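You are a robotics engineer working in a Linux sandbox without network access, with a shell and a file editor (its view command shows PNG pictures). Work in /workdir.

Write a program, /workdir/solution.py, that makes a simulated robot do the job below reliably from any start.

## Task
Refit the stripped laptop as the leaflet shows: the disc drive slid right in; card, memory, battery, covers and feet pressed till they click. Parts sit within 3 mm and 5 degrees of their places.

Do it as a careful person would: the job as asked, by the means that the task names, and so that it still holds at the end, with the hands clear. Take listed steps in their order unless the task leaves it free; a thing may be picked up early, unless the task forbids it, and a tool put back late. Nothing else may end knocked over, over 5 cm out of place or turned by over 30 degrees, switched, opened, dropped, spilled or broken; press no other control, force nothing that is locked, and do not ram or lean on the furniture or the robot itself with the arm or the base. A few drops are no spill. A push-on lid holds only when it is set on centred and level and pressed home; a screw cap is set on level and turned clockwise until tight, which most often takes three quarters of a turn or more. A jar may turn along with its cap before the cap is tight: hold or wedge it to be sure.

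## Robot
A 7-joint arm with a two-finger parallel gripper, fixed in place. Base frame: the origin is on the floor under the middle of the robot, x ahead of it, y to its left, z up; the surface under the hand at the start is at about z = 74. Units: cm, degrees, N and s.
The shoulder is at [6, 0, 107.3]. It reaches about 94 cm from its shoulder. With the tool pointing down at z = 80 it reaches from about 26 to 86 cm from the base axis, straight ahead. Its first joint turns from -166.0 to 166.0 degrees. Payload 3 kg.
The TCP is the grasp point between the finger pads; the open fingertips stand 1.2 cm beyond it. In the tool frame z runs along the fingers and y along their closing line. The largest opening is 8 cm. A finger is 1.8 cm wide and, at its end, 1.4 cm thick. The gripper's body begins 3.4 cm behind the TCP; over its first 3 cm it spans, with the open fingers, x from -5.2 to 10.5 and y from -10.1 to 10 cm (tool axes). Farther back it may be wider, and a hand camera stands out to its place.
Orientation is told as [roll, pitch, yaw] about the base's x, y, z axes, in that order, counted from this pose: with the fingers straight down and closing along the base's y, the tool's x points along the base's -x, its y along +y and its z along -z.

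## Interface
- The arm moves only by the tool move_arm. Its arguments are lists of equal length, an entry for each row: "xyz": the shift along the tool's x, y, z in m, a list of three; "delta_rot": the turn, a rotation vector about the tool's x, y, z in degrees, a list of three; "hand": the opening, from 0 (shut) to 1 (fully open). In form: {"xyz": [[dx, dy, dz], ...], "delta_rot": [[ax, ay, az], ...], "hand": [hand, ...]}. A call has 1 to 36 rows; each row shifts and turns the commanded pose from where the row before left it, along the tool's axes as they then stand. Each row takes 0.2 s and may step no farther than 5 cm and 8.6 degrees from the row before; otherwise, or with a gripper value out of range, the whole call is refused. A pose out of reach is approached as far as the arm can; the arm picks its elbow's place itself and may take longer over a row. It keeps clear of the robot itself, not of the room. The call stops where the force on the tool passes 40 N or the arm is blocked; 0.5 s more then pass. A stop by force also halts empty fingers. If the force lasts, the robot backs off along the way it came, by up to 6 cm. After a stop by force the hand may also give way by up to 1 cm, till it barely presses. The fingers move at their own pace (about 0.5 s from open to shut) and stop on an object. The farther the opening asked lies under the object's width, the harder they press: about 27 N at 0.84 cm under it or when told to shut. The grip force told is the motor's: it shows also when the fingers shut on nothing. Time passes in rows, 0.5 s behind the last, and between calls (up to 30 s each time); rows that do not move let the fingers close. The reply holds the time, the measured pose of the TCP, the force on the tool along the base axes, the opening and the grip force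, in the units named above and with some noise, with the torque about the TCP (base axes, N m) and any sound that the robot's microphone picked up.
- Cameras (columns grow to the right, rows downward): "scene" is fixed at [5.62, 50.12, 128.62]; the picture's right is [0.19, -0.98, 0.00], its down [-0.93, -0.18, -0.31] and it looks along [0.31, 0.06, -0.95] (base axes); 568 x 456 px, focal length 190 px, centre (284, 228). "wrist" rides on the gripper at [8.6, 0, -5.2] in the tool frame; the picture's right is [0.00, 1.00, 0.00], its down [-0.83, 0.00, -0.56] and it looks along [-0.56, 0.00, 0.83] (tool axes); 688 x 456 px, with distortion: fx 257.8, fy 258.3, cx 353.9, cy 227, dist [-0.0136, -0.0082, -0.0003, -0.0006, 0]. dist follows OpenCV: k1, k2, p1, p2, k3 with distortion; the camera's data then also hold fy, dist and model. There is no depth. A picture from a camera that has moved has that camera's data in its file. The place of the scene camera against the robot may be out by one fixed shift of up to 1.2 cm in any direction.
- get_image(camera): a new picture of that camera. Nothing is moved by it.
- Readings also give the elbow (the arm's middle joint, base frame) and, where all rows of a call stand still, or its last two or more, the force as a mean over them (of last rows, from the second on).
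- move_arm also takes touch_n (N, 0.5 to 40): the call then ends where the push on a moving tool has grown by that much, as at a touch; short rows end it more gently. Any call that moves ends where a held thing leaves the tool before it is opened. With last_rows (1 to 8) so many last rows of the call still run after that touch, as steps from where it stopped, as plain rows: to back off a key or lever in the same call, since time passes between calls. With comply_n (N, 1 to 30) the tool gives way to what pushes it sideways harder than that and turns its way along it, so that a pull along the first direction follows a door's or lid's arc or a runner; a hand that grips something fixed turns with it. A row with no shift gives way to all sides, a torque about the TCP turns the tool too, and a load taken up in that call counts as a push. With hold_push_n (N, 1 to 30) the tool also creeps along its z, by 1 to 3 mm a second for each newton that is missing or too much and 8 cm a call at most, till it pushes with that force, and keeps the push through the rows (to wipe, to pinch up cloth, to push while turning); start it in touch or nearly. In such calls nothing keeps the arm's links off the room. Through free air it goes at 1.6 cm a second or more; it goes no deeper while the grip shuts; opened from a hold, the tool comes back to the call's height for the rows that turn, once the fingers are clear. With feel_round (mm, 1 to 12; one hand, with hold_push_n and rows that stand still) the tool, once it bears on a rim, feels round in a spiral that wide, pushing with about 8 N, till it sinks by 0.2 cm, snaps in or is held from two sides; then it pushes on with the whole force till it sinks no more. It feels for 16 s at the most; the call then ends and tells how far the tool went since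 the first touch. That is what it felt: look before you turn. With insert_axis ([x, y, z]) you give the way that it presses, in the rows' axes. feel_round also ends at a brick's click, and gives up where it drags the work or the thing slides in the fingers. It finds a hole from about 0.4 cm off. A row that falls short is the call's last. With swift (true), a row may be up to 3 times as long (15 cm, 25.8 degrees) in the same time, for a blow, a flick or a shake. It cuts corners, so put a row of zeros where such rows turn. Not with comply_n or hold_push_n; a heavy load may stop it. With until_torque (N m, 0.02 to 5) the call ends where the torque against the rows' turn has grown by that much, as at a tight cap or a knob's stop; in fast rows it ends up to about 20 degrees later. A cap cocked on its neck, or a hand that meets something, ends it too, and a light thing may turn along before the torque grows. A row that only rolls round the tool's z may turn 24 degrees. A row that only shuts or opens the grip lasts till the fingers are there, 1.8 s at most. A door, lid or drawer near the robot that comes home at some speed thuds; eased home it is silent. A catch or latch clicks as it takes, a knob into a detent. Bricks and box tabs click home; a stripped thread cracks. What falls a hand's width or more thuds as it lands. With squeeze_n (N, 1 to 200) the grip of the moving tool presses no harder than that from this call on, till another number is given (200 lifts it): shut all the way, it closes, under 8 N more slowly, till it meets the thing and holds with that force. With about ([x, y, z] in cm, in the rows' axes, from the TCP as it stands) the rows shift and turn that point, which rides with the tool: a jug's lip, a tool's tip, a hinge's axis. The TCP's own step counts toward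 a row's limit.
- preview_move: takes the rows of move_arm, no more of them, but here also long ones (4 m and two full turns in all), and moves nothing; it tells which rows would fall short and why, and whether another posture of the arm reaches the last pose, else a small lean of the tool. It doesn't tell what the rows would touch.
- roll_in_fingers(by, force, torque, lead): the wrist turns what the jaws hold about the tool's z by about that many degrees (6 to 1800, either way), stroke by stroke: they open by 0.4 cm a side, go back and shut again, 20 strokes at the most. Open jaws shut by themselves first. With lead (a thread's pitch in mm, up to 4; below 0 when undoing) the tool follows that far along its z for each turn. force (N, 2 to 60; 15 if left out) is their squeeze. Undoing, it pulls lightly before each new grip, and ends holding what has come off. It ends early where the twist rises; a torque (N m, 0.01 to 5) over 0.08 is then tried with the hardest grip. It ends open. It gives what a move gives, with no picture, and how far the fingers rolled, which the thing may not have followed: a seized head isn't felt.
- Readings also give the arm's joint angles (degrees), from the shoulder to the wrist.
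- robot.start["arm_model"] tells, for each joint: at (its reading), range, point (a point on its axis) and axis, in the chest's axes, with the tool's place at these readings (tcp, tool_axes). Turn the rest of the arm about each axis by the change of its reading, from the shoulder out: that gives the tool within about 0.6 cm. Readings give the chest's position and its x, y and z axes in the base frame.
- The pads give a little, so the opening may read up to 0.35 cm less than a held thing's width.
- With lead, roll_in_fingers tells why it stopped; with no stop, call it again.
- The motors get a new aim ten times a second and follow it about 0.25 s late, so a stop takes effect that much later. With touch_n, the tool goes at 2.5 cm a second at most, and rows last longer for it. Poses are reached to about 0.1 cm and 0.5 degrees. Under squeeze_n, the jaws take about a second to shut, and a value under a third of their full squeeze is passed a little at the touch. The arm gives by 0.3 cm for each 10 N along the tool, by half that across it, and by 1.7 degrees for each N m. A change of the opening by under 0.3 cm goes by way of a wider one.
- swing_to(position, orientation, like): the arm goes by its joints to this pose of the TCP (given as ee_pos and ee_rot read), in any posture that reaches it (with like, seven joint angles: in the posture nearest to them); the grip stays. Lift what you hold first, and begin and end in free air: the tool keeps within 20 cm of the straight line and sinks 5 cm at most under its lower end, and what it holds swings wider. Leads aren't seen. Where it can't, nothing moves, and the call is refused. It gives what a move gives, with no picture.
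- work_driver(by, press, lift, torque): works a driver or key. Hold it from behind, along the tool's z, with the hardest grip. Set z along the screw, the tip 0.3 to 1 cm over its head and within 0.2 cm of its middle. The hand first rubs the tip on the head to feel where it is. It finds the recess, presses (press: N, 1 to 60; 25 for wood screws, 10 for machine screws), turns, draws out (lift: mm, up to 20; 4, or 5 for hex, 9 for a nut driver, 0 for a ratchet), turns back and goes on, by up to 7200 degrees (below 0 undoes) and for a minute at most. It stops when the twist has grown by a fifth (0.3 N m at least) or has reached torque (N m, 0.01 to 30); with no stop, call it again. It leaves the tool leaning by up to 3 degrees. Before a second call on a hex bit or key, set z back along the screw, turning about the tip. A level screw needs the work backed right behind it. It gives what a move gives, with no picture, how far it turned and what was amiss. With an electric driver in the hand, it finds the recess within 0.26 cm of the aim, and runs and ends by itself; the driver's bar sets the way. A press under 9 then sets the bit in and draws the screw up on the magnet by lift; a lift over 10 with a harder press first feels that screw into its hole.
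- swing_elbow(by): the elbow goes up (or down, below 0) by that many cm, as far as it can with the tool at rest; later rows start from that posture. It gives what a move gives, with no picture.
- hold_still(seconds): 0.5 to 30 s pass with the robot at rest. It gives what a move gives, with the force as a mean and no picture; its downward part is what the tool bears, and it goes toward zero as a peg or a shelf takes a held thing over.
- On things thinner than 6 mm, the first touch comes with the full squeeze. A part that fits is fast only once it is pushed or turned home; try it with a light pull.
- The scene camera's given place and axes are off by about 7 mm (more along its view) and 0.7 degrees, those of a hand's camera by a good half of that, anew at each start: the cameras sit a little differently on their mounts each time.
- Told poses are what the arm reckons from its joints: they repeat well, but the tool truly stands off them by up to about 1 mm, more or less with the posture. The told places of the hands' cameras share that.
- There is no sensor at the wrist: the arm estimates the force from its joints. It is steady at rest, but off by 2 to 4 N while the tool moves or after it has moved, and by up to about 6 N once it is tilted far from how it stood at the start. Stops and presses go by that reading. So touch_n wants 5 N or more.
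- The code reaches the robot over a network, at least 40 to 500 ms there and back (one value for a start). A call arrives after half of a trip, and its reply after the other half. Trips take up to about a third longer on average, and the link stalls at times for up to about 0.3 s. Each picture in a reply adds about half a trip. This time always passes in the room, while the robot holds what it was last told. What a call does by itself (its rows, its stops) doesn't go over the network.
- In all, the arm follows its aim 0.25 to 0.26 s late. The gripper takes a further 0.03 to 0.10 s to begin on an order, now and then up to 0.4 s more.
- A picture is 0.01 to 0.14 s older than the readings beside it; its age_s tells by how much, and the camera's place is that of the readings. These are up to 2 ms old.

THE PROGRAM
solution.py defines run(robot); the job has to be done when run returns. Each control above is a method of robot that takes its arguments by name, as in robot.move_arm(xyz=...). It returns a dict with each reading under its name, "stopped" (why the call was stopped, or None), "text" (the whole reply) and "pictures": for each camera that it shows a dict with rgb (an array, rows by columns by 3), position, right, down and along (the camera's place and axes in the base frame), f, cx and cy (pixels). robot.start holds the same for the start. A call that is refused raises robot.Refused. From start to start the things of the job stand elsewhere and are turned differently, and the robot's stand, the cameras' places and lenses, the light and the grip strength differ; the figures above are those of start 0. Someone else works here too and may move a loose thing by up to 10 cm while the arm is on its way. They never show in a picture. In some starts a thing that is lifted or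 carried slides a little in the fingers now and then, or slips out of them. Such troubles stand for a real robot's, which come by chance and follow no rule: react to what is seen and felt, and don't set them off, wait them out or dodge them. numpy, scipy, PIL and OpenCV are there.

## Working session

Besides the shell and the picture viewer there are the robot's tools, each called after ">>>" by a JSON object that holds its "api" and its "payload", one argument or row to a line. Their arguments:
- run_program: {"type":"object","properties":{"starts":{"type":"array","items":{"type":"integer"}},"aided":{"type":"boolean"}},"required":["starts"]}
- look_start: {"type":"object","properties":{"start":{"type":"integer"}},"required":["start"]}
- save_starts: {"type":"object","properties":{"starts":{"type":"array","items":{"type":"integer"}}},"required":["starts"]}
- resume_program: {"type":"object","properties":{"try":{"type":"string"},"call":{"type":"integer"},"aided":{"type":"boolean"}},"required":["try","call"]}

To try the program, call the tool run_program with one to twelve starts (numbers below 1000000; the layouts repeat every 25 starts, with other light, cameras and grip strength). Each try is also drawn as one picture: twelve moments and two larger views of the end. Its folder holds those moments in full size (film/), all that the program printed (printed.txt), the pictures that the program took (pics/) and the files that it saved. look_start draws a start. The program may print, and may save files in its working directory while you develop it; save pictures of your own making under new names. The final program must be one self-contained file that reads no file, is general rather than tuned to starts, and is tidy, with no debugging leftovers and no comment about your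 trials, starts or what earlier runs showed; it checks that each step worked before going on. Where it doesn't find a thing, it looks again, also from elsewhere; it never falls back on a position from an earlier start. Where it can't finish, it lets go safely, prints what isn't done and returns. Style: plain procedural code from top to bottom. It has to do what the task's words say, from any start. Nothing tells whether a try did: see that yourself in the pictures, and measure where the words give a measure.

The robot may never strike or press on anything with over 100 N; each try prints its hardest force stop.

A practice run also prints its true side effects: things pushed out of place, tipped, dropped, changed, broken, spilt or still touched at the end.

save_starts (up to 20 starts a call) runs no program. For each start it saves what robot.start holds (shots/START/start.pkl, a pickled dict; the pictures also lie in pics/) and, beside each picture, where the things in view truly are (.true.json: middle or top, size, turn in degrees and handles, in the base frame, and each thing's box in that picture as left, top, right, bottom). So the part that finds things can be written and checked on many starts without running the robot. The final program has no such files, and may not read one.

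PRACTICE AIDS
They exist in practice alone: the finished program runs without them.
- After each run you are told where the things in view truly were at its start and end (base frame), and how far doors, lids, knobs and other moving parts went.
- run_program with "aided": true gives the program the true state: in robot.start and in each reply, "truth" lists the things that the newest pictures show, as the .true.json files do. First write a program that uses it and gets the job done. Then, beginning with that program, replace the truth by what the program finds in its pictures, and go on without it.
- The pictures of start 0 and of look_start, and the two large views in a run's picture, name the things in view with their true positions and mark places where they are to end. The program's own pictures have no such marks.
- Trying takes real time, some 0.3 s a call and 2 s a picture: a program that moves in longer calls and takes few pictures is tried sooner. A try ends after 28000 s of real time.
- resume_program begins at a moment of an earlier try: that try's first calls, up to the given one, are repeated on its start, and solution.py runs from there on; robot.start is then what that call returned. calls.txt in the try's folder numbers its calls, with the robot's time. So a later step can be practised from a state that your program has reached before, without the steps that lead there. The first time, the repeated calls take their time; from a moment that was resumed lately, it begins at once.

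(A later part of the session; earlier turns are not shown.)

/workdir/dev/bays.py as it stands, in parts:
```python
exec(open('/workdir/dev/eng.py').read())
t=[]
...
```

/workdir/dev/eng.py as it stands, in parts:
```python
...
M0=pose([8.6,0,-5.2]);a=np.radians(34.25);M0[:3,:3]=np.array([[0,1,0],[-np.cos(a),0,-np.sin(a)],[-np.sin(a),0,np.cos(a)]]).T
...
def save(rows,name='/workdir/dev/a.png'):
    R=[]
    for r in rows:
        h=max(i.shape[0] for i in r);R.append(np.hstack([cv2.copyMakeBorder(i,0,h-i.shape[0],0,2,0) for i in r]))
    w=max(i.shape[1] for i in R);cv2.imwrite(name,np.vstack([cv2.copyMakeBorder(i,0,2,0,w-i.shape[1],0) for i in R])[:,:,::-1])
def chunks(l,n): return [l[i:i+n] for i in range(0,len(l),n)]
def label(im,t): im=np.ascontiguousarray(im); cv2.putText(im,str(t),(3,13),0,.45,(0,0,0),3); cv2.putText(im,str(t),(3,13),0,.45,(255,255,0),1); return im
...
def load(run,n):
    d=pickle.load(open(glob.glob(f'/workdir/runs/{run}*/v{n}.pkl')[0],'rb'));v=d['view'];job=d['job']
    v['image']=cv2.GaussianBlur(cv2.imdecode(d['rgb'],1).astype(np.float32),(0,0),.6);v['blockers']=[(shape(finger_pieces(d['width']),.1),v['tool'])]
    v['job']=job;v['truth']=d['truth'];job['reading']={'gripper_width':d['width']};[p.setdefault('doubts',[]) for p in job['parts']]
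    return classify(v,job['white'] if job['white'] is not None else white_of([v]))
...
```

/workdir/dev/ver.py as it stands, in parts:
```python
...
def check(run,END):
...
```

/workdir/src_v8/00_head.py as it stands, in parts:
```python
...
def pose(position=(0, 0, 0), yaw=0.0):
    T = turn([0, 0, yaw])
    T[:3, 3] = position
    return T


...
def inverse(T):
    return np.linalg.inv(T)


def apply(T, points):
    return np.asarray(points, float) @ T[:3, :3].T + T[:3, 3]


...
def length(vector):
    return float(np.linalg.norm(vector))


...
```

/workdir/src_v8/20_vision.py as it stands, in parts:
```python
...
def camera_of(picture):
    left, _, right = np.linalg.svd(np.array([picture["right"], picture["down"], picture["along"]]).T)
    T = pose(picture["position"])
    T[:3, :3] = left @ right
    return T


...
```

View /workdir/dev/a.png

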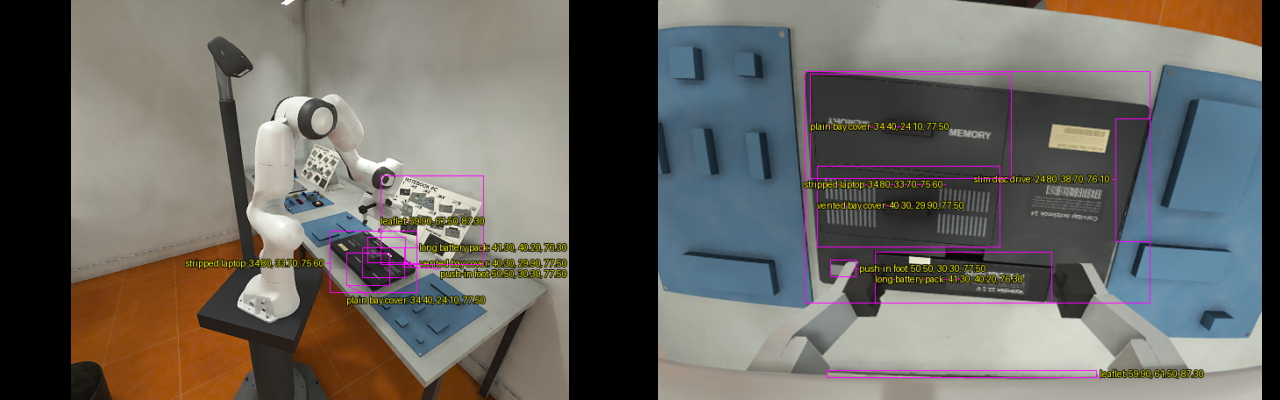

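>>> {"api": "run_program", "payload": {
  "starts": [800,802,806,809,811,812,816,817,819,821,822,823]
}}

```text
start 800: the program ran to its end; ended at 1269 s after 898 calls; force stops 0; side effects: none; picture: runs/067_start800/film.png
truly, at the start (base frame, cm): laptop processor middle [29.7, 22.6, 75.5], turned -56.0 degrees; heat pipe middle [9.5, 80.6, 75.9], turned -45.0 degrees; laptop fan middle [34.5, 16.8, 75.8], turned -45.0 degrees; small solid-state disk middle [45.9, 18.7, 75.7], turned 45.0 degrees; slim disc drive middle [-4.0, 62.6, 76.2], turned -45.0 degrees; wireless card middle [40.7, 12.2, 75.3], turned -48.0 degrees; laptop memory stick middle [36.0, 29.2, 75.4], turned -57.0 degrees; laptop memory stick middle [40.8, 25.2, 75.4], turned -33.0 degrees; long battery pack middle [-15.9, 78.2, 75.2], turned 130.0 degrees; vented bay cover middle [5.2, 72.0, 75.8], turned -49.0 degrees; plain bay cover middle [51.4, 35.6, 75.8], turned -45.0 degrees; push-in foot middle [59.0, 57.1, 74.8], turned 179.0 degrees; push-in foot middle [37.5, 5.7, 74.7], turned -64.0 degrees; stripped laptop middle [20.9, 47.7, 75.6], turned -45.0 degrees
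truly, at the end (base frame, cm): slim disc drive middle [10.8, 52.7, 76.1], turned -45.0 degrees; long battery pack middle [27.2, 54.1, 76.3], turned -45.0 degrees; vented bay cover middle [26.2, 43.9, 77.5], turned -45.0 degrees; plain bay cover middle [20.4, 38.2, 77.5], turned -45.0 degrees; push-in foot middle [36.5, 44.4, 77.5], turned 135.0 degrees; push-in foot middle [17.5, 63.6, 77.5], turned 134.0 degrees; stripped laptop middle [20.7, 47.8, 75.6], turned -45.0 degrees; leaflet middle [42.2, 77.5, 87.3], turned -45.0 degrees
All parts are fitted.

start 802: the program ran to its end; ended at 985 s after 698 calls; force stops 0; side effects: none; picture: runs/067_start802/film.png
truly, at the start (base frame, cm): laptop processor middle [31.2, -14.9, 75.5], turned -88.0 degrees; heat pipe middle [58.8, 40.3, 75.9], turned -90.0 degrees; laptop fan middle [31.6, -22.3, 75.8], turned -89.0 degrees; small solid-state disk middle [40.7, -29.2, 75.7], turned 0.0 degrees; slim disc drive middle [35.3, 39.2, 76.2], turned 4.0 degrees; wireless card middle [31.7, -29.4, 75.5], turned -100.0 degrees; laptop memory stick middle [39.7, -15.2, 75.4], turned -89.0 degrees; laptop memory stick middle [40.8, -21.1, 75.4], turned -92.0 degrees; long battery pack middle [36.1, 58.0, 75.3], turned 63.0 degrees; vented bay cover middle [50.0, 37.1, 75.8], turned -87.0 degrees; plain bay cover middle [56.5, -21.2, 75.8], turned -90.0 degrees; push-in foot middle [62.2, 8.5, 74.8], turned 87.0 degrees; push-in foot middle [60.4, 14.2, 74.8], turned 19.0 degrees; stripped laptop middle [43.5, 9.0, 75.6], turned -90.0 degrees; leaflet middle [76.5, 0.1, 87.3], turned -88.0 degrees
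truly, at the end (base frame, cm): slim disc drive middle [39.9, 19.7, 76.1], turned -90.0 degrees; long battery pack middle [52.5, 9.1, 76.3], turned -90.0 degrees; vented bay cover middle [44.5, 2.5, 77.5], turned -90.0 degrees; plain bay cover middle [36.3, 2.6, 77.5], turned -90.0 degrees; push-in foot middle [52.1, -4.4, 77.5], turned 90.0 degrees; push-in foot middle [52.3, 22.6, 77.5], turned 90.0 degrees; stripped laptop middle [43.4, 9.2, 75.6], turned -90.0 degrees; leaflet middle [76.5, 0.1, 87.3], turned -88.0 degrees
All parts are fitted.

start 806: the program ran to its end; ended at 984 s after 714 calls; force stops 4, the hardest at 40 N; side effects: none; picture: runs/067_start806/film.png
truly, at the start (base frame, cm): laptop processor middle [43.6, 14.9, 75.5], turned -52.0 degrees; heat pipe middle [23.7, 73.6, 75.9], turned -45.0 degrees; laptop fan middle [48.6, 9.8, 75.8], turned -45.0 degrees; small solid-state disk middle [60.0, 11.7, 75.7], turned 45.0 degrees; slim disc drive middle [9.3, 51.9, 76.2], turned 144.0 degrees; wireless card middle [54.4, 5.0, 75.5], turned -52.0 degrees; laptop memory stick middle [49.9, 21.5, 75.4], turned -50.0 degrees; laptop memory stick middle [56.2, 19.9, 75.3], turned -32.0 degrees; long battery pack middle [-6.6, 72.2, 74.9], turned 54.0 degrees; vented bay cover middle [19.4, 65.0, 75.8], turned -45.0 degrees; plain bay cover middle [65.5, 28.5, 75.8], turned -45.0 degrees; push-in foot middle [67.9, 15.0, 75.1], turned 106.0 degrees; push-in foot middle [66.3, 6.8, 74.8], turned -67.0 degrees; stripped laptop middle [35.0, 40.7, 75.6], turned -45.0 degrees
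truly, at the end (base frame, cm): slim disc drive middle [24.9, 45.7, 76.1], turned -45.0 degrees; long battery pack middle [41.3, 47.2, 76.3], turned -45.0 degrees; vented bay cover middle [40.3, 36.9, 77.5], turned -45.0 degrees; plain bay cover middle [34.5, 31.2, 77.5], turned -45.0 degrees; push-in foot middle [31.6, 56.6, 77.5], turned -45.0 degrees; push-in foot middle [50.6, 37.4, 77.5], turned -45.0 degrees; stripped laptop middle [34.8, 40.8, 75.6], turned -45.0 degrees; leaflet middle [54.0, 69.4, 87.3], turned -37.0 degrees
All parts are fitted.

start 809: the program ran to its end; ended at 1211 s after 802 calls; force stops 1, the hardest at 40 N; side effects: none; picture: runs/067_start809/film.png
truly, at the start (base frame, cm): laptop processor middle [33.2, 18.3, 75.5], turned -47.0 degrees; heat pipe middle [13.0, 77.1, 75.9], turned -45.0 degrees; laptop fan middle [38.1, 13.8, 75.8], turned -40.0 degrees; small solid-state disk middle [49.4, 15.2, 75.7], turned 45.0 degrees; slim disc drive middle [1.4, 56.9, 76.2], turned -137.0 degrees; wireless card middle [43.3, 8.0, 75.5], turned -45.0 degrees; laptop memory stick middle [42.1, 26.6, 75.4], turned -55.0 degrees; laptop memory stick middle [46.2, 23.3, 75.2], turned -44.0 degrees; long battery pack middle [-15.4, 73.6, 75.3], turned -48.0 degrees; vented bay cover middle [8.8, 68.5, 75.8], turned -45.0 degrees; plain bay cover middle [54.9, 32.0, 75.8], turned -45.0 degrees; push-in foot middle [44.1, 44.5, 74.8], turned -74.0 degrees; push-in foot middle [66.4, 42.6, 74.8], turned 6.0 degrees; stripped laptop middle [24.4, 44.2, 75.6], turned -45.0 degrees; leaflet middle [50.2, 67.0, 87.3], turned -42.0 degrees
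truly, at the end (base frame, cm): slim disc drive middle [14.2, 49.3, 76.1], turned -45.0 degrees; long battery pack middle [30.6, 50.8, 76.3], turned -45.0 degrees; vented bay cover middle [29.7, 40.6, 77.5], turned -45.0 degrees; plain bay cover middle [23.9, 34.8, 77.5], turned -45.0 degrees; push-in foot middle [20.9, 60.2, 77.5], turned -45.0 degrees; push-in foot middle [39.9, 41.0, 77.5], turned -45.0 degrees; stripped laptop middle [24.2, 44.4, 75.6], turned -45.0 degrees; leaflet middle [50.2, 67.0, 87.3], turned -42.0 degrees
All parts are fitted.

start 811: the program ran to its end; ended at 1226 s after 737 calls; force stops 0; side effects: none; picture: runs/067_start811/film.png
truly, at the start (base frame, cm): laptop processor middle [33.6, -19.8, 75.1], turned -86.0 degrees; heat pipe middle [58.8, 35.3, 75.9], turned -90.0 degrees; laptop fan middle [31.3, -27.5, 75.8], turned -90.0 degrees; small solid-state disk middle [40.7, -34.2, 75.7], turned 0.0 degrees; slim disc drive middle [33.8, 33.5, 76.2], turned -95.0 degrees; wireless card middle [31.5, -33.6, 75.1], turned -91.0 degrees; laptop memory stick middle [41.9, -19.9, 75.4], turned -87.0 degrees; laptop memory stick middle [39.4, -26.6, 75.4], turned -88.0 degrees; long battery pack middle [38.2, 49.6, 75.2], turned 153.0 degrees; vented bay cover middle [49.7, 32.2, 75.8], turned -90.0 degrees; plain bay cover middle [56.5, -26.2, 75.8], turned -90.0 degrees; push-in foot middle [47.9, -27.7, 75.1], turned -163.0 degrees; push-in foot middle [67.0, -19.2, 74.8], turned -141.0 degrees; stripped laptop middle [43.5, 4.0, 75.6], turned -90.0 degrees; leaflet middle [80.7, -4.1, 87.3], turned -93.0 degrees
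truly, at the end (base frame, cm): slim disc drive middle [39.9, 14.8, 76.1], turned -90.0 degrees; long battery pack middle [52.5, 4.2, 76.3], turned -90.0 degrees; vented bay cover middle [44.6, -2.3, 77.5], turned -91.0 degrees; plain bay cover middle [36.4, -2.2, 77.5], turned -90.0 degrees; push-in foot middle [52.3, 17.7, 77.5], turned -90.0 degrees; push-in foot middle [52.1, -9.3, 77.5], turned -91.0 degrees; stripped laptop middle [43.4, 4.3, 75.6], turned -90.0 degrees; leaflet middle [80.7, -4.1, 87.3], turned -93.0 degrees
All parts are fitted.

start 812: the program ran to its end; ended at 923 s after 664 calls; force stops 0; side effects: none; picture: runs/067_start812/film.png
truly, at the start (base frame, cm): laptop processor middle [46.9, 18.6, 75.5], turned -45.0 degrees; heat pipe middle [27.2, 77.1, 75.9], turned -45.0 degrees; laptop fan middle [52.2, 13.3, 75.8], turned -45.0 degrees; small solid-state disk middle [63.6, 15.2, 75.7], turned 45.0 degrees; slim disc drive middle [13.7, 59.1, 76.2], turned -45.0 degrees; wireless card middle [58.8, 9.1, 75.1], turned -43.0 degrees; laptop memory stick middle [52.5, 23.8, 75.4], turned -33.0 degrees; laptop memory stick middle [60.7, 22.4, 75.3], turned -53.0 degrees; long battery pack middle [2.7, 81.5, 74.9], turned 37.0 degrees; vented bay cover middle [23.7, 68.8, 75.8], turned -47.0 degrees; plain bay cover middle [69.1, 32.0, 75.8], turned -45.0 degrees; push-in foot middle [50.0, 54.7, 74.8], turned 10.0 degrees; push-in foot middle [52.0, 5.5, 74.8], turned 86.0 degrees
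truly, at the end (base frame, cm): slim disc drive middle [28.4, 49.2, 76.1], turned -45.0 degrees; long battery pack middle [44.9, 50.8, 76.3], turned -45.0 degrees; vented bay cover middle [43.9, 40.5, 77.5], turned -45.0 degrees; plain bay cover middle [38.0, 34.7, 77.5], turned -45.0 degrees; push-in foot middle [54.1, 41.0, 77.5], turned -45.0 degrees; push-in foot middle [35.1, 60.1, 77.5], turned 135.0 degrees; stripped laptop middle [38.4, 44.3, 75.6], turned -45.0 degrees; leaflet middle [66.8, 62.5, 87.3], turned -54.0 degrees
All parts are fitted.

start 816: the program ran to its end; ended at 1016 s after 748 calls; force stops 1, the hardest at 40 N; side effects: none; picture: runs/067_start816/film.png
truly, at the start (base frame, cm): laptop processor middle [35.3, -10.0, 74.5], turned -88.0 degrees; heat pipe middle [58.8, 45.3, 75.9], turned -90.0 degrees; laptop fan middle [31.3, -17.5, 75.8], turned -90.0 degrees; small solid-state disk middle [40.7, -24.2, 75.7], turned 0.0 degrees; slim disc drive middle [36.5, 42.1, 76.2], turned -90.0 degrees; wireless card middle [30.9, -23.7, 75.2], turned -89.0 degrees; laptop memory stick middle [42.4, -10.2, 75.4], turned -92.0 degrees; laptop memory stick middle [40.1, -16.4, 75.4], turned -96.0 degrees; long battery pack middle [44.7, 65.1, 74.9], turned 0.0 degrees; vented bay cover middle [49.7, 42.2, 75.8], turned -90.0 degrees; plain bay cover middle [56.5, -16.2, 75.8], turned -90.0 degrees; push-in foot middle [63.6, 20.2, 74.8], turned -32.0 degrees; push-in foot middle [49.0, -19.8, 75.1], turned -176.0 degrees
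truly, at the end (base frame, cm): slim disc drive middle [39.8, 24.7, 76.1], turned -90.0 degrees; long battery pack middle [52.6, 14.2, 76.3], turned -91.0 degrees; vented bay cover middle [44.6, 7.6, 77.5], turned -90.0 degrees; plain bay cover middle [36.4, 7.6, 77.5], turned -90.0 degrees; push-in foot middle [52.2, 0.7, 77.5], turned 89.0 degrees; push-in foot middle [52.3, 27.7, 77.5], turned -90.0 degrees; stripped laptop middle [43.4, 14.2, 75.6], turned -90.0 degrees; leaflet middle [78.1, 13.4, 87.3], turned -93.0 degrees
All parts are fitted.

start 817: the program ran to its end; ended at 1047 s after 730 calls; force stops 1, the hardest at 40 N; side effects: none; picture: runs/067_start817/film.png
truly, at the start (base frame, cm): laptop processor middle [32.7, -10.3, 75.3], turned -90.0 degrees; heat pipe middle [58.7, 45.3, 75.9], turned -90.0 degrees; laptop fan middle [31.3, -17.5, 75.8], turned -90.0 degrees; small solid-state disk middle [40.6, -24.1, 75.7], turned 1.0 degrees; slim disc drive middle [33.2, 38.9, 76.2], turned 88.0 degrees; wireless card middle [32.8, -25.3, 75.1], turned -91.0 degrees; laptop memory stick middle [45.1, -11.0, 75.1], turned -106.0 degrees; laptop memory stick middle [40.7, -16.5, 75.4], turned -90.0 degrees; long battery pack middle [38.1, 62.1, 75.1], turned -19.0 degrees; vented bay cover middle [49.7, 42.2, 75.8], turned -90.0 degrees; plain bay cover middle [56.5, -16.2, 75.8], turned -90.0 degrees; push-in foot middle [28.4, 7.1, 74.8], turned 79.0 degrees; push-in foot middle [62.2, 7.1, 74.8], turned -141.0 degrees; stripped laptop middle [43.5, 14.0, 75.6], turned -90.0 degrees
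truly, at the end (base frame, cm): slim disc drive middle [39.9, 24.9, 76.1], turned -90.0 degrees; long battery pack middle [52.5, 14.3, 76.3], turned -90.0 degrees; vented bay cover middle [44.6, 7.7, 77.5], turned -90.0 degrees; plain bay cover middle [36.4, 7.8, 77.5], turned -90.0 degrees; push-in foot middle [52.2, 0.8, 77.5], turned 90.0 degrees; push-in foot middle [52.3, 27.8, 77.5], turned -90.0 degrees; stripped laptop middle [43.5, 14.3, 75.6], turned -90.0 degrees; leaflet middle [80.1, 9.9, 87.3], turned -86.0 degrees
All parts are fitted.

start 819: the program ran to its end; ended at 1076 s after 777 calls; force stops 0; side effects: none; picture: runs/067_start819/film.png
truly, at the start (base frame, cm): laptop processor middle [44.2, 20.9, 75.3], turned -43.0 degrees; heat pipe middle [23.7, 80.6, 75.9], turned -45.0 degrees; laptop fan middle [49.0, 16.9, 75.8], turned -49.0 degrees; small solid-state disk middle [60.0, 18.7, 75.7], turned 45.0 degrees; slim disc drive middle [5.2, 66.2, 75.9], turned -139.0 degrees; wireless card middle [53.4, 11.4, 75.5], turned -47.0 degrees; laptop memory stick middle [50.0, 28.8, 75.4], turned -45.0 degrees; laptop memory stick middle [56.0, 26.7, 75.4], turned -32.0 degrees; long battery pack middle [-5.4, 76.6, 75.1], turned 66.0 degrees; vented bay cover middle [19.4, 72.1, 75.8], turned -45.0 degrees; plain bay cover middle [64.9, 35.1, 75.8], turned -45.0 degrees; push-in foot middle [74.5, 22.2, 74.8], turned -173.0 degrees; push-in foot middle [53.8, 35.5, 75.1], turned 74.0 degrees; stripped laptop middle [35.0, 47.7, 75.6], turned -45.0 degrees
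truly, at the end (base frame, cm): slim disc drive middle [24.9, 52.8, 76.1], turned -45.0 degrees; long battery pack middle [41.3, 54.3, 76.3], turned -45.0 degrees; vented bay cover middle [40.3, 44.0, 77.5], turned -45.0 degrees; plain bay cover middle [34.5, 38.2, 77.5], turned -45.0 degrees; push-in foot middle [50.6, 44.5, 77.5], turned -46.0 degrees; push-in foot middle [31.6, 63.6, 77.5], turned 135.0 degrees; stripped laptop middle [34.8, 47.9, 75.6], turned -45.0 degrees; leaflet middle [61.0, 74.6, 87.3], turned -47.0 degrees
All parts are fitted.

start 821: the program ran to its end; ended at 984 s after 756 calls; force stops 0; side effects: none; picture: runs/067_start821/film.png
truly, at the start (base frame, cm): laptop processor middle [31.2, -14.4, 75.5], turned -89.0 degrees; heat pipe middle [58.7, 40.3, 75.9], turned -90.0 degrees; laptop fan middle [31.3, -22.5, 75.8], turned -90.0 degrees; small solid-state disk middle [40.7, -29.2, 75.7], turned 0.0 degrees; slim disc drive middle [36.5, 37.1, 76.2], turned -90.0 degrees; wireless card middle [31.3, -30.0, 75.5], turned -90.0 degrees; laptop memory stick middle [40.1, -14.6, 75.4], turned -84.0 degrees; laptop memory stick middle [40.6, -21.9, 75.4], turned -99.0 degrees; long battery pack middle [36.1, 58.1, 75.1], turned -157.0 degrees; vented bay cover middle [49.7, 37.2, 75.8], turned -90.0 degrees; plain bay cover middle [56.6, -21.5, 75.8], turned -92.0 degrees; push-in foot middle [33.0, -36.9, 74.8], turned -137.0 degrees; push-in foot middle [47.8, -18.9, 75.1], turned 180.0 degrees; stripped laptop middle [43.5, 9.0, 75.6], turned -90.0 degrees
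truly, at the end (base frame, cm): slim disc drive middle [39.8, 19.7, 76.1], turned -90.0 degrees; long battery pack middle [52.5, 9.1, 76.3], turned -90.0 degrees; vented bay cover middle [44.6, 2.6, 77.5], turned -90.0 degrees; plain bay cover middle [36.4, 2.6, 77.5], turned -90.0 degrees; push-in foot middle [52.2, -4.4, 77.5], turned 89.0 degrees; push-in foot middle [52.3, 22.6, 77.5], turned -89.0 degrees; stripped laptop middle [43.5, 9.2, 75.6], turned -90.0 degrees; leaflet middle [79.9, 13.6, 87.3], turned -90.0 degrees
All parts are fitted.

start 822: the program ran to its end; ended at 1147 s after 684 calls; force stops 0; side effects: none; picture: runs/067_start822/film.png
truly, at the start (base frame, cm): laptop processor middle [42.8, 22.6, 75.5], turned -45.0 degrees; heat pipe middle [23.7, 80.6, 75.9], turned -45.0 degrees; laptop fan middle [48.6, 16.8, 75.8], turned -45.0 degrees; small solid-state disk middle [60.0, 18.7, 75.7], turned 45.0 degrees; slim disc drive middle [10.2, 62.6, 76.2], turned -45.0 degrees; wireless card middle [55.1, 12.8, 75.1], turned -40.0 degrees; laptop memory stick middle [48.3, 27.0, 75.4], turned -40.0 degrees; laptop memory stick middle [55.2, 24.6, 75.4], turned -70.0 degrees; long battery pack middle [-2.8, 77.7, 75.2], turned 15.0 degrees; vented bay cover middle [19.7, 72.9, 75.8], turned -48.0 degrees; plain bay cover middle [65.5, 35.6, 75.8], turned -45.0 degrees; push-in foot middle [47.3, 63.0, 74.8], turned -58.0 degrees; push-in foot middle [72.1, 25.1, 75.1], turned 23.0 degrees; stripped laptop middle [35.0, 47.7, 75.6], turned -45.0 degrees
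truly, at the end (base frame, cm): slim disc drive middle [24.8, 52.9, 76.1], turned -45.0 degrees; long battery pack middle [41.2, 54.3, 76.3], turned -45.0 degrees; vented bay cover middle [40.2, 44.1, 77.5], turned -45.0 degrees; plain bay cover middle [34.4, 38.3, 77.5], turned -45.0 degrees; push-in foot middle [50.5, 44.5, 77.5], turned -45.0 degrees; push-in foot middle [31.5, 63.7, 77.5], turned 134.0 degrees; stripped laptop middle [34.7, 48.0, 75.6], turned -45.0 degrees; leaflet middle [62.8, 72.0, 87.3], turned -50.0 degrees
All parts are fitted.

start 823: the program ran to its end; ended at 960 s after 658 calls; force stops 0; side effects: none; picture: runs/067_start823/film.png
truly, at the start (base frame, cm): laptop processor middle [46.9, 18.6, 75.5], turned -45.0 degrees; heat pipe middle [27.2, 77.1, 75.9], turned -45.0 degrees; laptop fan middle [52.2, 13.3, 75.8], turned -45.0 degrees; small solid-state disk middle [63.6, 15.2, 75.7], turned 45.0 degrees; slim disc drive middle [13.7, 59.1, 76.2], turned -45.0 degrees; wireless card middle [57.2, 7.3, 75.5], turned -44.0 degrees; laptop memory stick middle [52.4, 24.5, 75.4], turned -47.0 degrees; laptop memory stick middle [58.8, 21.1, 75.4], turned -63.0 degrees; long battery pack middle [-0.4, 78.0, 75.3], turned 144.0 degrees; vented bay cover middle [23.0, 68.5, 75.8], turned -45.0 degrees; plain bay cover middle [69.1, 32.0, 75.8], turned -45.0 degrees; push-in foot middle [51.5, 57.0, 74.8], turned 90.0 degrees; push-in foot middle [78.5, 21.8, 74.8], turned -39.0 degrees
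truly, at the end (base frame, cm): slim disc drive middle [28.4, 49.3, 76.1], turned -45.0 degrees; long battery pack middle [44.7, 50.7, 76.3], turned -45.0 degrees; vented bay cover middle [43.9, 40.5, 77.5], turned -45.0 degrees; plain bay cover middle [38.0, 34.8, 77.5], turned -45.0 degrees; push-in foot middle [54.1, 41.0, 77.5], turned 135.0 degrees; push-in foot middle [35.1, 60.2, 77.5], turned 134.0 degrees; stripped laptop middle [38.4, 44.4, 75.6], turned -45.0 degrees; leaflet middle [57.0, 75.3, 87.3], turned -44.0 degrees
All parts are fitted.
```

```bash
cd /workdir; python - <<'EOF'
exec(open('dev/ver.py').read())
END={800:((20.7,47.8),-45,[(10.8,52.7,76.1),(27.2,54.1,76.3),(26.2,43.9,77.5),(20.4,38.2,77.5),(36.5,44.4,77.5),(17.5,63.6,77.5)]),
802:((43.4,9.2),-90,[(39.9,19.7,76.1),(52.5,9.1,76.3),(44.5,2.5,77.5),(36.3,2.6,77.5),(52.1,-4.4,77.5),(52.3,22.6,77.5)]),
806:((34.8,40.8),-45,[(24.9,45.7,76.1),(41.3,47.2,76.3),(40.3,36.9,77.5),(34.5,31.2,77.5),(31.6,56.6,77.5),(50.6,37.4,77.5)]),
809:((24.2,44.4),-45,[(14.2,49.3,76.1),(30.6,50.8,76.3),(29.7,40.6,77.5),(23.9,34.8,77.5),(20.9,60.2,77.5),(39.9,41.0,77.5)]),
811:((43.4,4.3),-90,[(39.9,14.8,76.1),(52.5,4.2,76.3),(44.6,-2.3,77.5),(36.4,-2.2,77.5),(52.3,17.7,77.5),(52.1,-9.3,77.5)]),
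812:((38.4,44.3),-45,[(28.4,49.2,76.1),(44.9,50.8,76.3),(43.9,40.5,77.5),(38.0,34.7,77.5),(54.1,41.0,77.5),(35.1,60.1,77.5)]),
816:((43.4,14.2),-90,[(39.8,24.7,76.1),(52.6,14.2,76.3),(44.6,7.6,77.5),(36.4,7.6,77.5),(52.2,0.7,77.5),(52.3,27.7,77.5)]),
817:((43.5,14.3),-90,[(39.9,24.9,76.1),(52.5,14.3,76.3),(44.6,7.7,77.5),(36.4,7.8,77.5),(52.2,0.8,77.5),(52.3,27.8,77.5)]),
819:((34.8,47.9),-45,[(24.9,52.8,76.1),(41.3,54.3,76.3),(40.3,44.0,77.5),(34.5,38.2,77.5),(50.6,44.5,77.5),(31.6,63.6,77.5)]),
821:((43.5,9.2),-90,[(39.8,19.7,76.1),(52.5,9.1,76.3),(44.6,2.6,77.5),(36.4,2.6,77.5),(52.2,-4.4,77.5),(52.3,22.6,77.5)]),
822:((34.7,48.0),-45,[(24.8,52.9,76.1),(41.2,54.3,76.3),(40.2,44.1,77.5),(34.4,38.3,77.5),(50.5,44.5,77.5),(31.5,63.7,77.5)]),
823:((38.4,44.4),-45,[(28.4,49.3,76.1),(44.7,50.7,76.3),(43.9,40.5,77.5),(38.0,34.8,77.5),(54.1,41.0,77.5),(35.1,60.2,77.5)])}
t=check('067',END);save(chunks(t,4))
pickle.dump(END,open('dev/end67.pkl','wb'))
EOF
cmp solution.py runs/067_start800/solution.py && echo same
```

```text
start  worst xy / z of drive, battery, covers, feet (true end positions)
800 [0.08 0.09 0.04 0.05 0.06 0.02]
802 [0.06 0.09 0.1  0.07 0.03 0.03]
806 [0.07 0.11 0.05 0.04 0.04 0.05]
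809 [0.06 0.05 0.03 0.02 0.03 0.08]
811 [0.06 0.09 0.06 0.07 0.03 0.03]
812 [0.06 0.18 0.03 0.1  0.08 0.03]
816 [0.05 0.18 0.01 0.02 0.03 0.08]
817 [0.11 0.05 0.08 0.11 0.06 0.06]
819 [0.07 0.11 0.05 0.09 0.05 0.09]
821 [0.16 0.06 0.07 0.08 0.06 0.09]
822 [0.09 0.08 0.04 0.11 0.07 0.1 ]
823 [0.07 0.12 0.06 0.09 0.06 0.04]
same
```

View /workdir/dev/a.png

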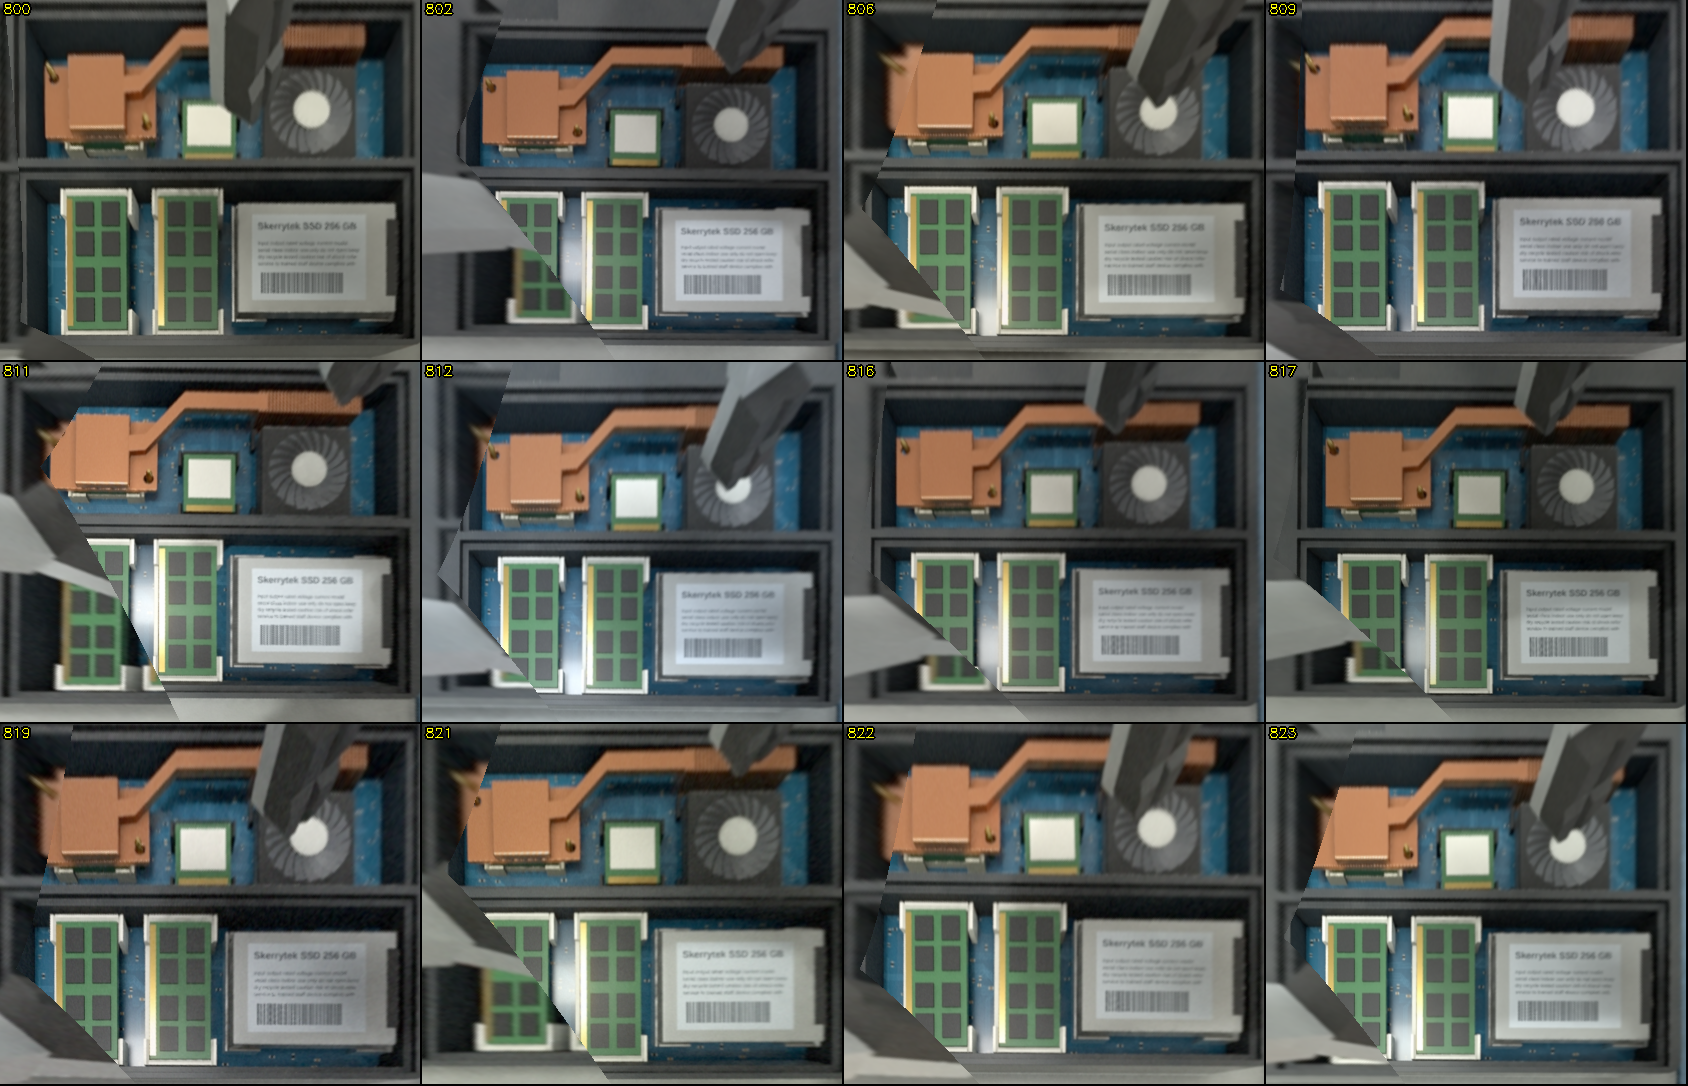

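```bash
cd /workdir; python - <<'EOF'
exec(open('dev/eng.py').read())
ref=load('066_start705',143)['image'].mean(2)[300:440,275:435].astype(np.float32)
def edges(g): 
    g=cv2.GaussianBlur(np.log(g+15),(0,0),1.5);return np.minimum(np.hypot(cv2.Sobel(g,5,1,0),cv2.Sobel(g,5,0,1)),.6)
r=edges(ref);S=[]
for f in glob.glob('runs/067_*/pics/*_wrist.png')+glob.glob('runs/066_start713/pics/*_wrist.png'):
    im=cv2.imread(f);g=im.mean(2).astype(np.float32)[280:456,250:460]
    S.append((cv2.matchTemplate(edges(g),r,cv2.TM_CCOEFF_NORMED).max(),f))
S.sort(reverse=True)
t=[label(cv2.resize(cv2.imread(f)[180:,190:520,::-1],None,fx=.6,fy=.6,interpolation=cv2.INTER_AREA),'%s %s %.2f'%(f.split('/')[1][-3:],f.split('/')[-1][:-10],s)) for s,f in S[:12]]
save(chunks(t,6))
EOF
```

```text
Traceback (most recent call last):
  File "<stdin>", line 2, in <module>
  File "<string>", line 55, in load
IndexError: list index out of range
```

View /workdir/dev/a.png

```text
The path /workdir/dev/a.png does not exist. Please provide a valid path.
```

```bash
cd /workdir; grep -A6 "#142 " runs/066_start705/log.txt | cut -c1-200;  grep -A5 "#196 " runs/066_start713/log.txt | cut -c1-200; for d in runs/067_*; do grep -v "swing_to$\|move_arm$\|get_image$" $d/calls.txt | head -3; done
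python - <<'EOF'
exec(open('dev/eng.py').read())
import json
END=pickle.load(open('dev/end67.pkl','rb'))
for st,(L,yaw,_) in END.items():
    T=pose([*L,74],yaw)
    fs=sorted(glob.glob(f'runs/067_start{st}/pics/*_wrist.json'),key=lambda f:int(os.path.basename(f).split('_')[0]))
    calls=[l.split()[-1] for l in open(f'runs/067_start{st}/calls.txt')]
    idx=[i for i,c in enumerate(calls) if c=='get_image'];fs=fs[-len(idx):]
    P=[apply(inverse(T),(camera_of(json.load(open(f)))@inverse(M0))[:3,3]) for f in fs]
    out=[]
    for k in range(len(idx)-1):
        between=calls[idx[k]+1:idx[k+1]]
        if len(between)>=4 and 'swing_to' not in between and length((P[k]-P[k+1])[:2])<3: out.append('%s(%.0f,%.0f)'%(os.path.basename(fs[k]).split('_')[0],*P[k+1][:2]))
    print(st,len(out),*out if len(out)!=13 else '')
EOF
```

```text
  #142 sw t248 [-17.47   7.35   7.32  -0.7    0.2  179.83] F [0.4 0.1 0.2] w 0.0 the held thing left the tool; the commanded pose is now the measured one
  no travel [   1.07    1.18    3.27   -0.01    0.8  -179.63] the held thing left the tool; the commanded pose is now the measured one [63.5, 26.2, 3.2, 126.0, -4.1, 27.4, -64.9]
-> put_in False
locate heat pipe
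  search heat pipe [27.79 51.1  81.33]
    #145 mo t254 [-17.49   7.35  12.99   0.1   20.2   76.71] F [-0.3  0.6  1. ] w 7.98
    #148 mo t257 [-17.45   7.35  12.98  -0.1   20.   146.85] F [0.7 0.8 0.7] w 7.98
  #196 sw t334 [27.91 -7.82  6.22  0.3  -0.8  -2.87] F [ 0.1  1.6 -0.3] w 0.0 the held thing left the tool; the commanded pose is now the measured one
  no travel [ 6.28 -0.3   3.68  0.03 -0.   -0.04] the held thing left the tool; the commanded pose is now the measured one [14.3, 19.8, -0.1, 140.6, -1.7, 18.9, 63.7]
-> put_in False
locate card
  search card [52.68 11.81 80.21]
    #197 mo t335 [28.32 -8.01  7.48  0.3  -0.8  -3.17] F [-0.4  0.2 -1.3] w 0.0
800 19 064(24,-12) 109(32,-12) 176(-36,15) 231(39,-11) 259(39,-10) 307(30,-2) 354(24,-2) 404(38,-3) 514(-28,7) 550(30,13) 582(-47,-5) 625(0,10) 684(21,34) 722(42,-18) 753(-27,-10) 786(-27,-9) 847(-13,10) 895(-26,-9) 931(-27,-9)
802 13
806 14 066(24,-12) 113(32,-12) 157(-36,15) 211(39,-11) 258(24,-3) 308(30,0) 354(38,-3) 517(-28,7) 551(30,13) 589(-52,-7) 627(0,10) 650(0,10) 704(46,-2) 739(42,5)
809 15 062(25,-12) 108(31,-12) 143(26,-7) 190(-36,15) 243(39,-12) 290(31,1) 337(25,0) 388(39,-3) 533(-28,8) 566(30,13) 604(-49,-7) 642(0,10) 733(0,10) 793(31,28) 829(14,14)
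811 15 064(24,-10) 111(32,-12) 150(-36,15) 229(37,-12) 276(24,-2) 329(31,-4) 385(38,-3) 417(38,-3) 531(-28,7) 565(30,13) 604(-45,-5) 639(0,10) 696(23,24) 746(32,4) 760(-13,9)
812 13
816 13
817 13
819 17 059(26,-12) 110(32,-12) 158(-35,15) 210(39,-13) 259(24,-3) 304(30,0) 350(38,-3) 515(-28,8) 528(6,1) 561(5,1) 597(30,12) 634(-49,-8) 674(-0,10) 734(46,10) 748(14,9) 756(14,9) 802(22,5)
821 21 063(23,-12) 107(32,-12) 149(-36,15) 201(39,-12) 247(24,-3) 303(31,-3) 359(38,-3) 387(38,-3) 508(-28,7) 542(31,13) 581(-49,-7) 619(0,10) 693(45,-8) 729(28,4) 747(-14,9) 754(-14,9) 761(-14,9) 768(-14,9) 775(-14,9) 782(-14,9) 789(-14,9)
822 13
823 13
```

```bash
cd /workdir; python - <<'EOF'
exec(open('dev/eng.py').read())
rows=[]
for st,a in ((809,108),(811,385),(821,359),(821,729),(819,515),(806,627)):
    fs=sorted(glob.glob(f'runs/067_start{st}/pics/*_wrist.png'),key=lambda f:int(os.path.basename(f).split('_')[0]))
    fs=[f for f in fs if int(os.path.basename(f).split('_')[0])>=a][:6]
    rows.append([label(cv2.resize(cv2.imread(f)[...,::-1],None,fx=.36,fy=.36,interpolation=cv2.INTER_AREA),'%d %s'%(st,os.path.basename(f)[:3])) for f in fs])
save(rows)
EOF
```

```text
(no output)
```

View /workdir/dev/a.png

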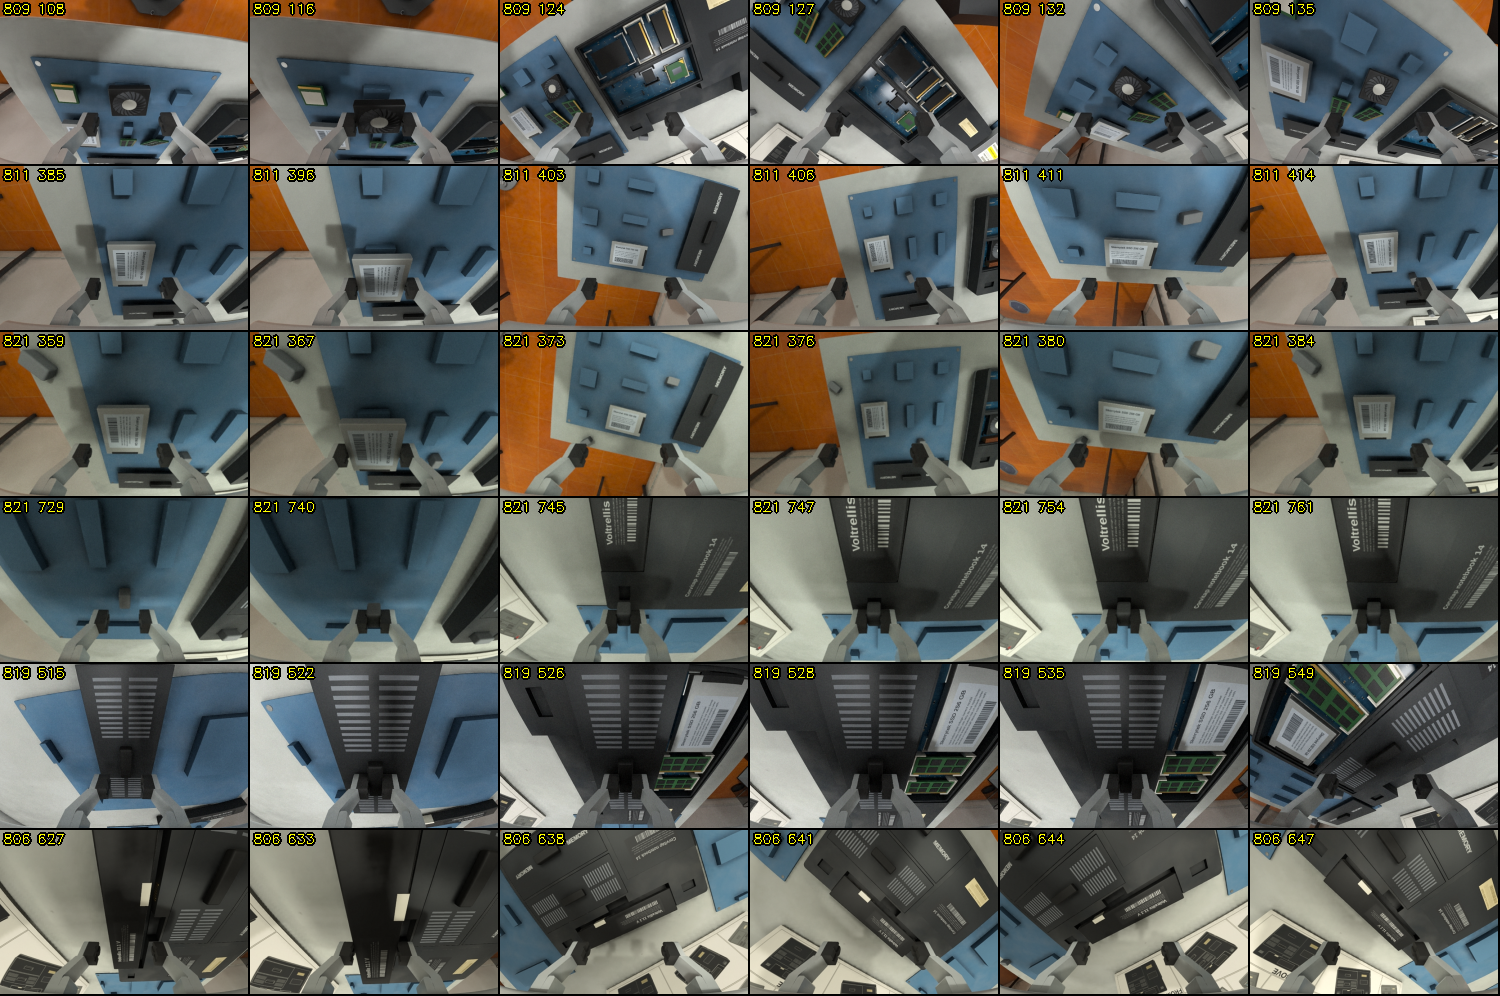

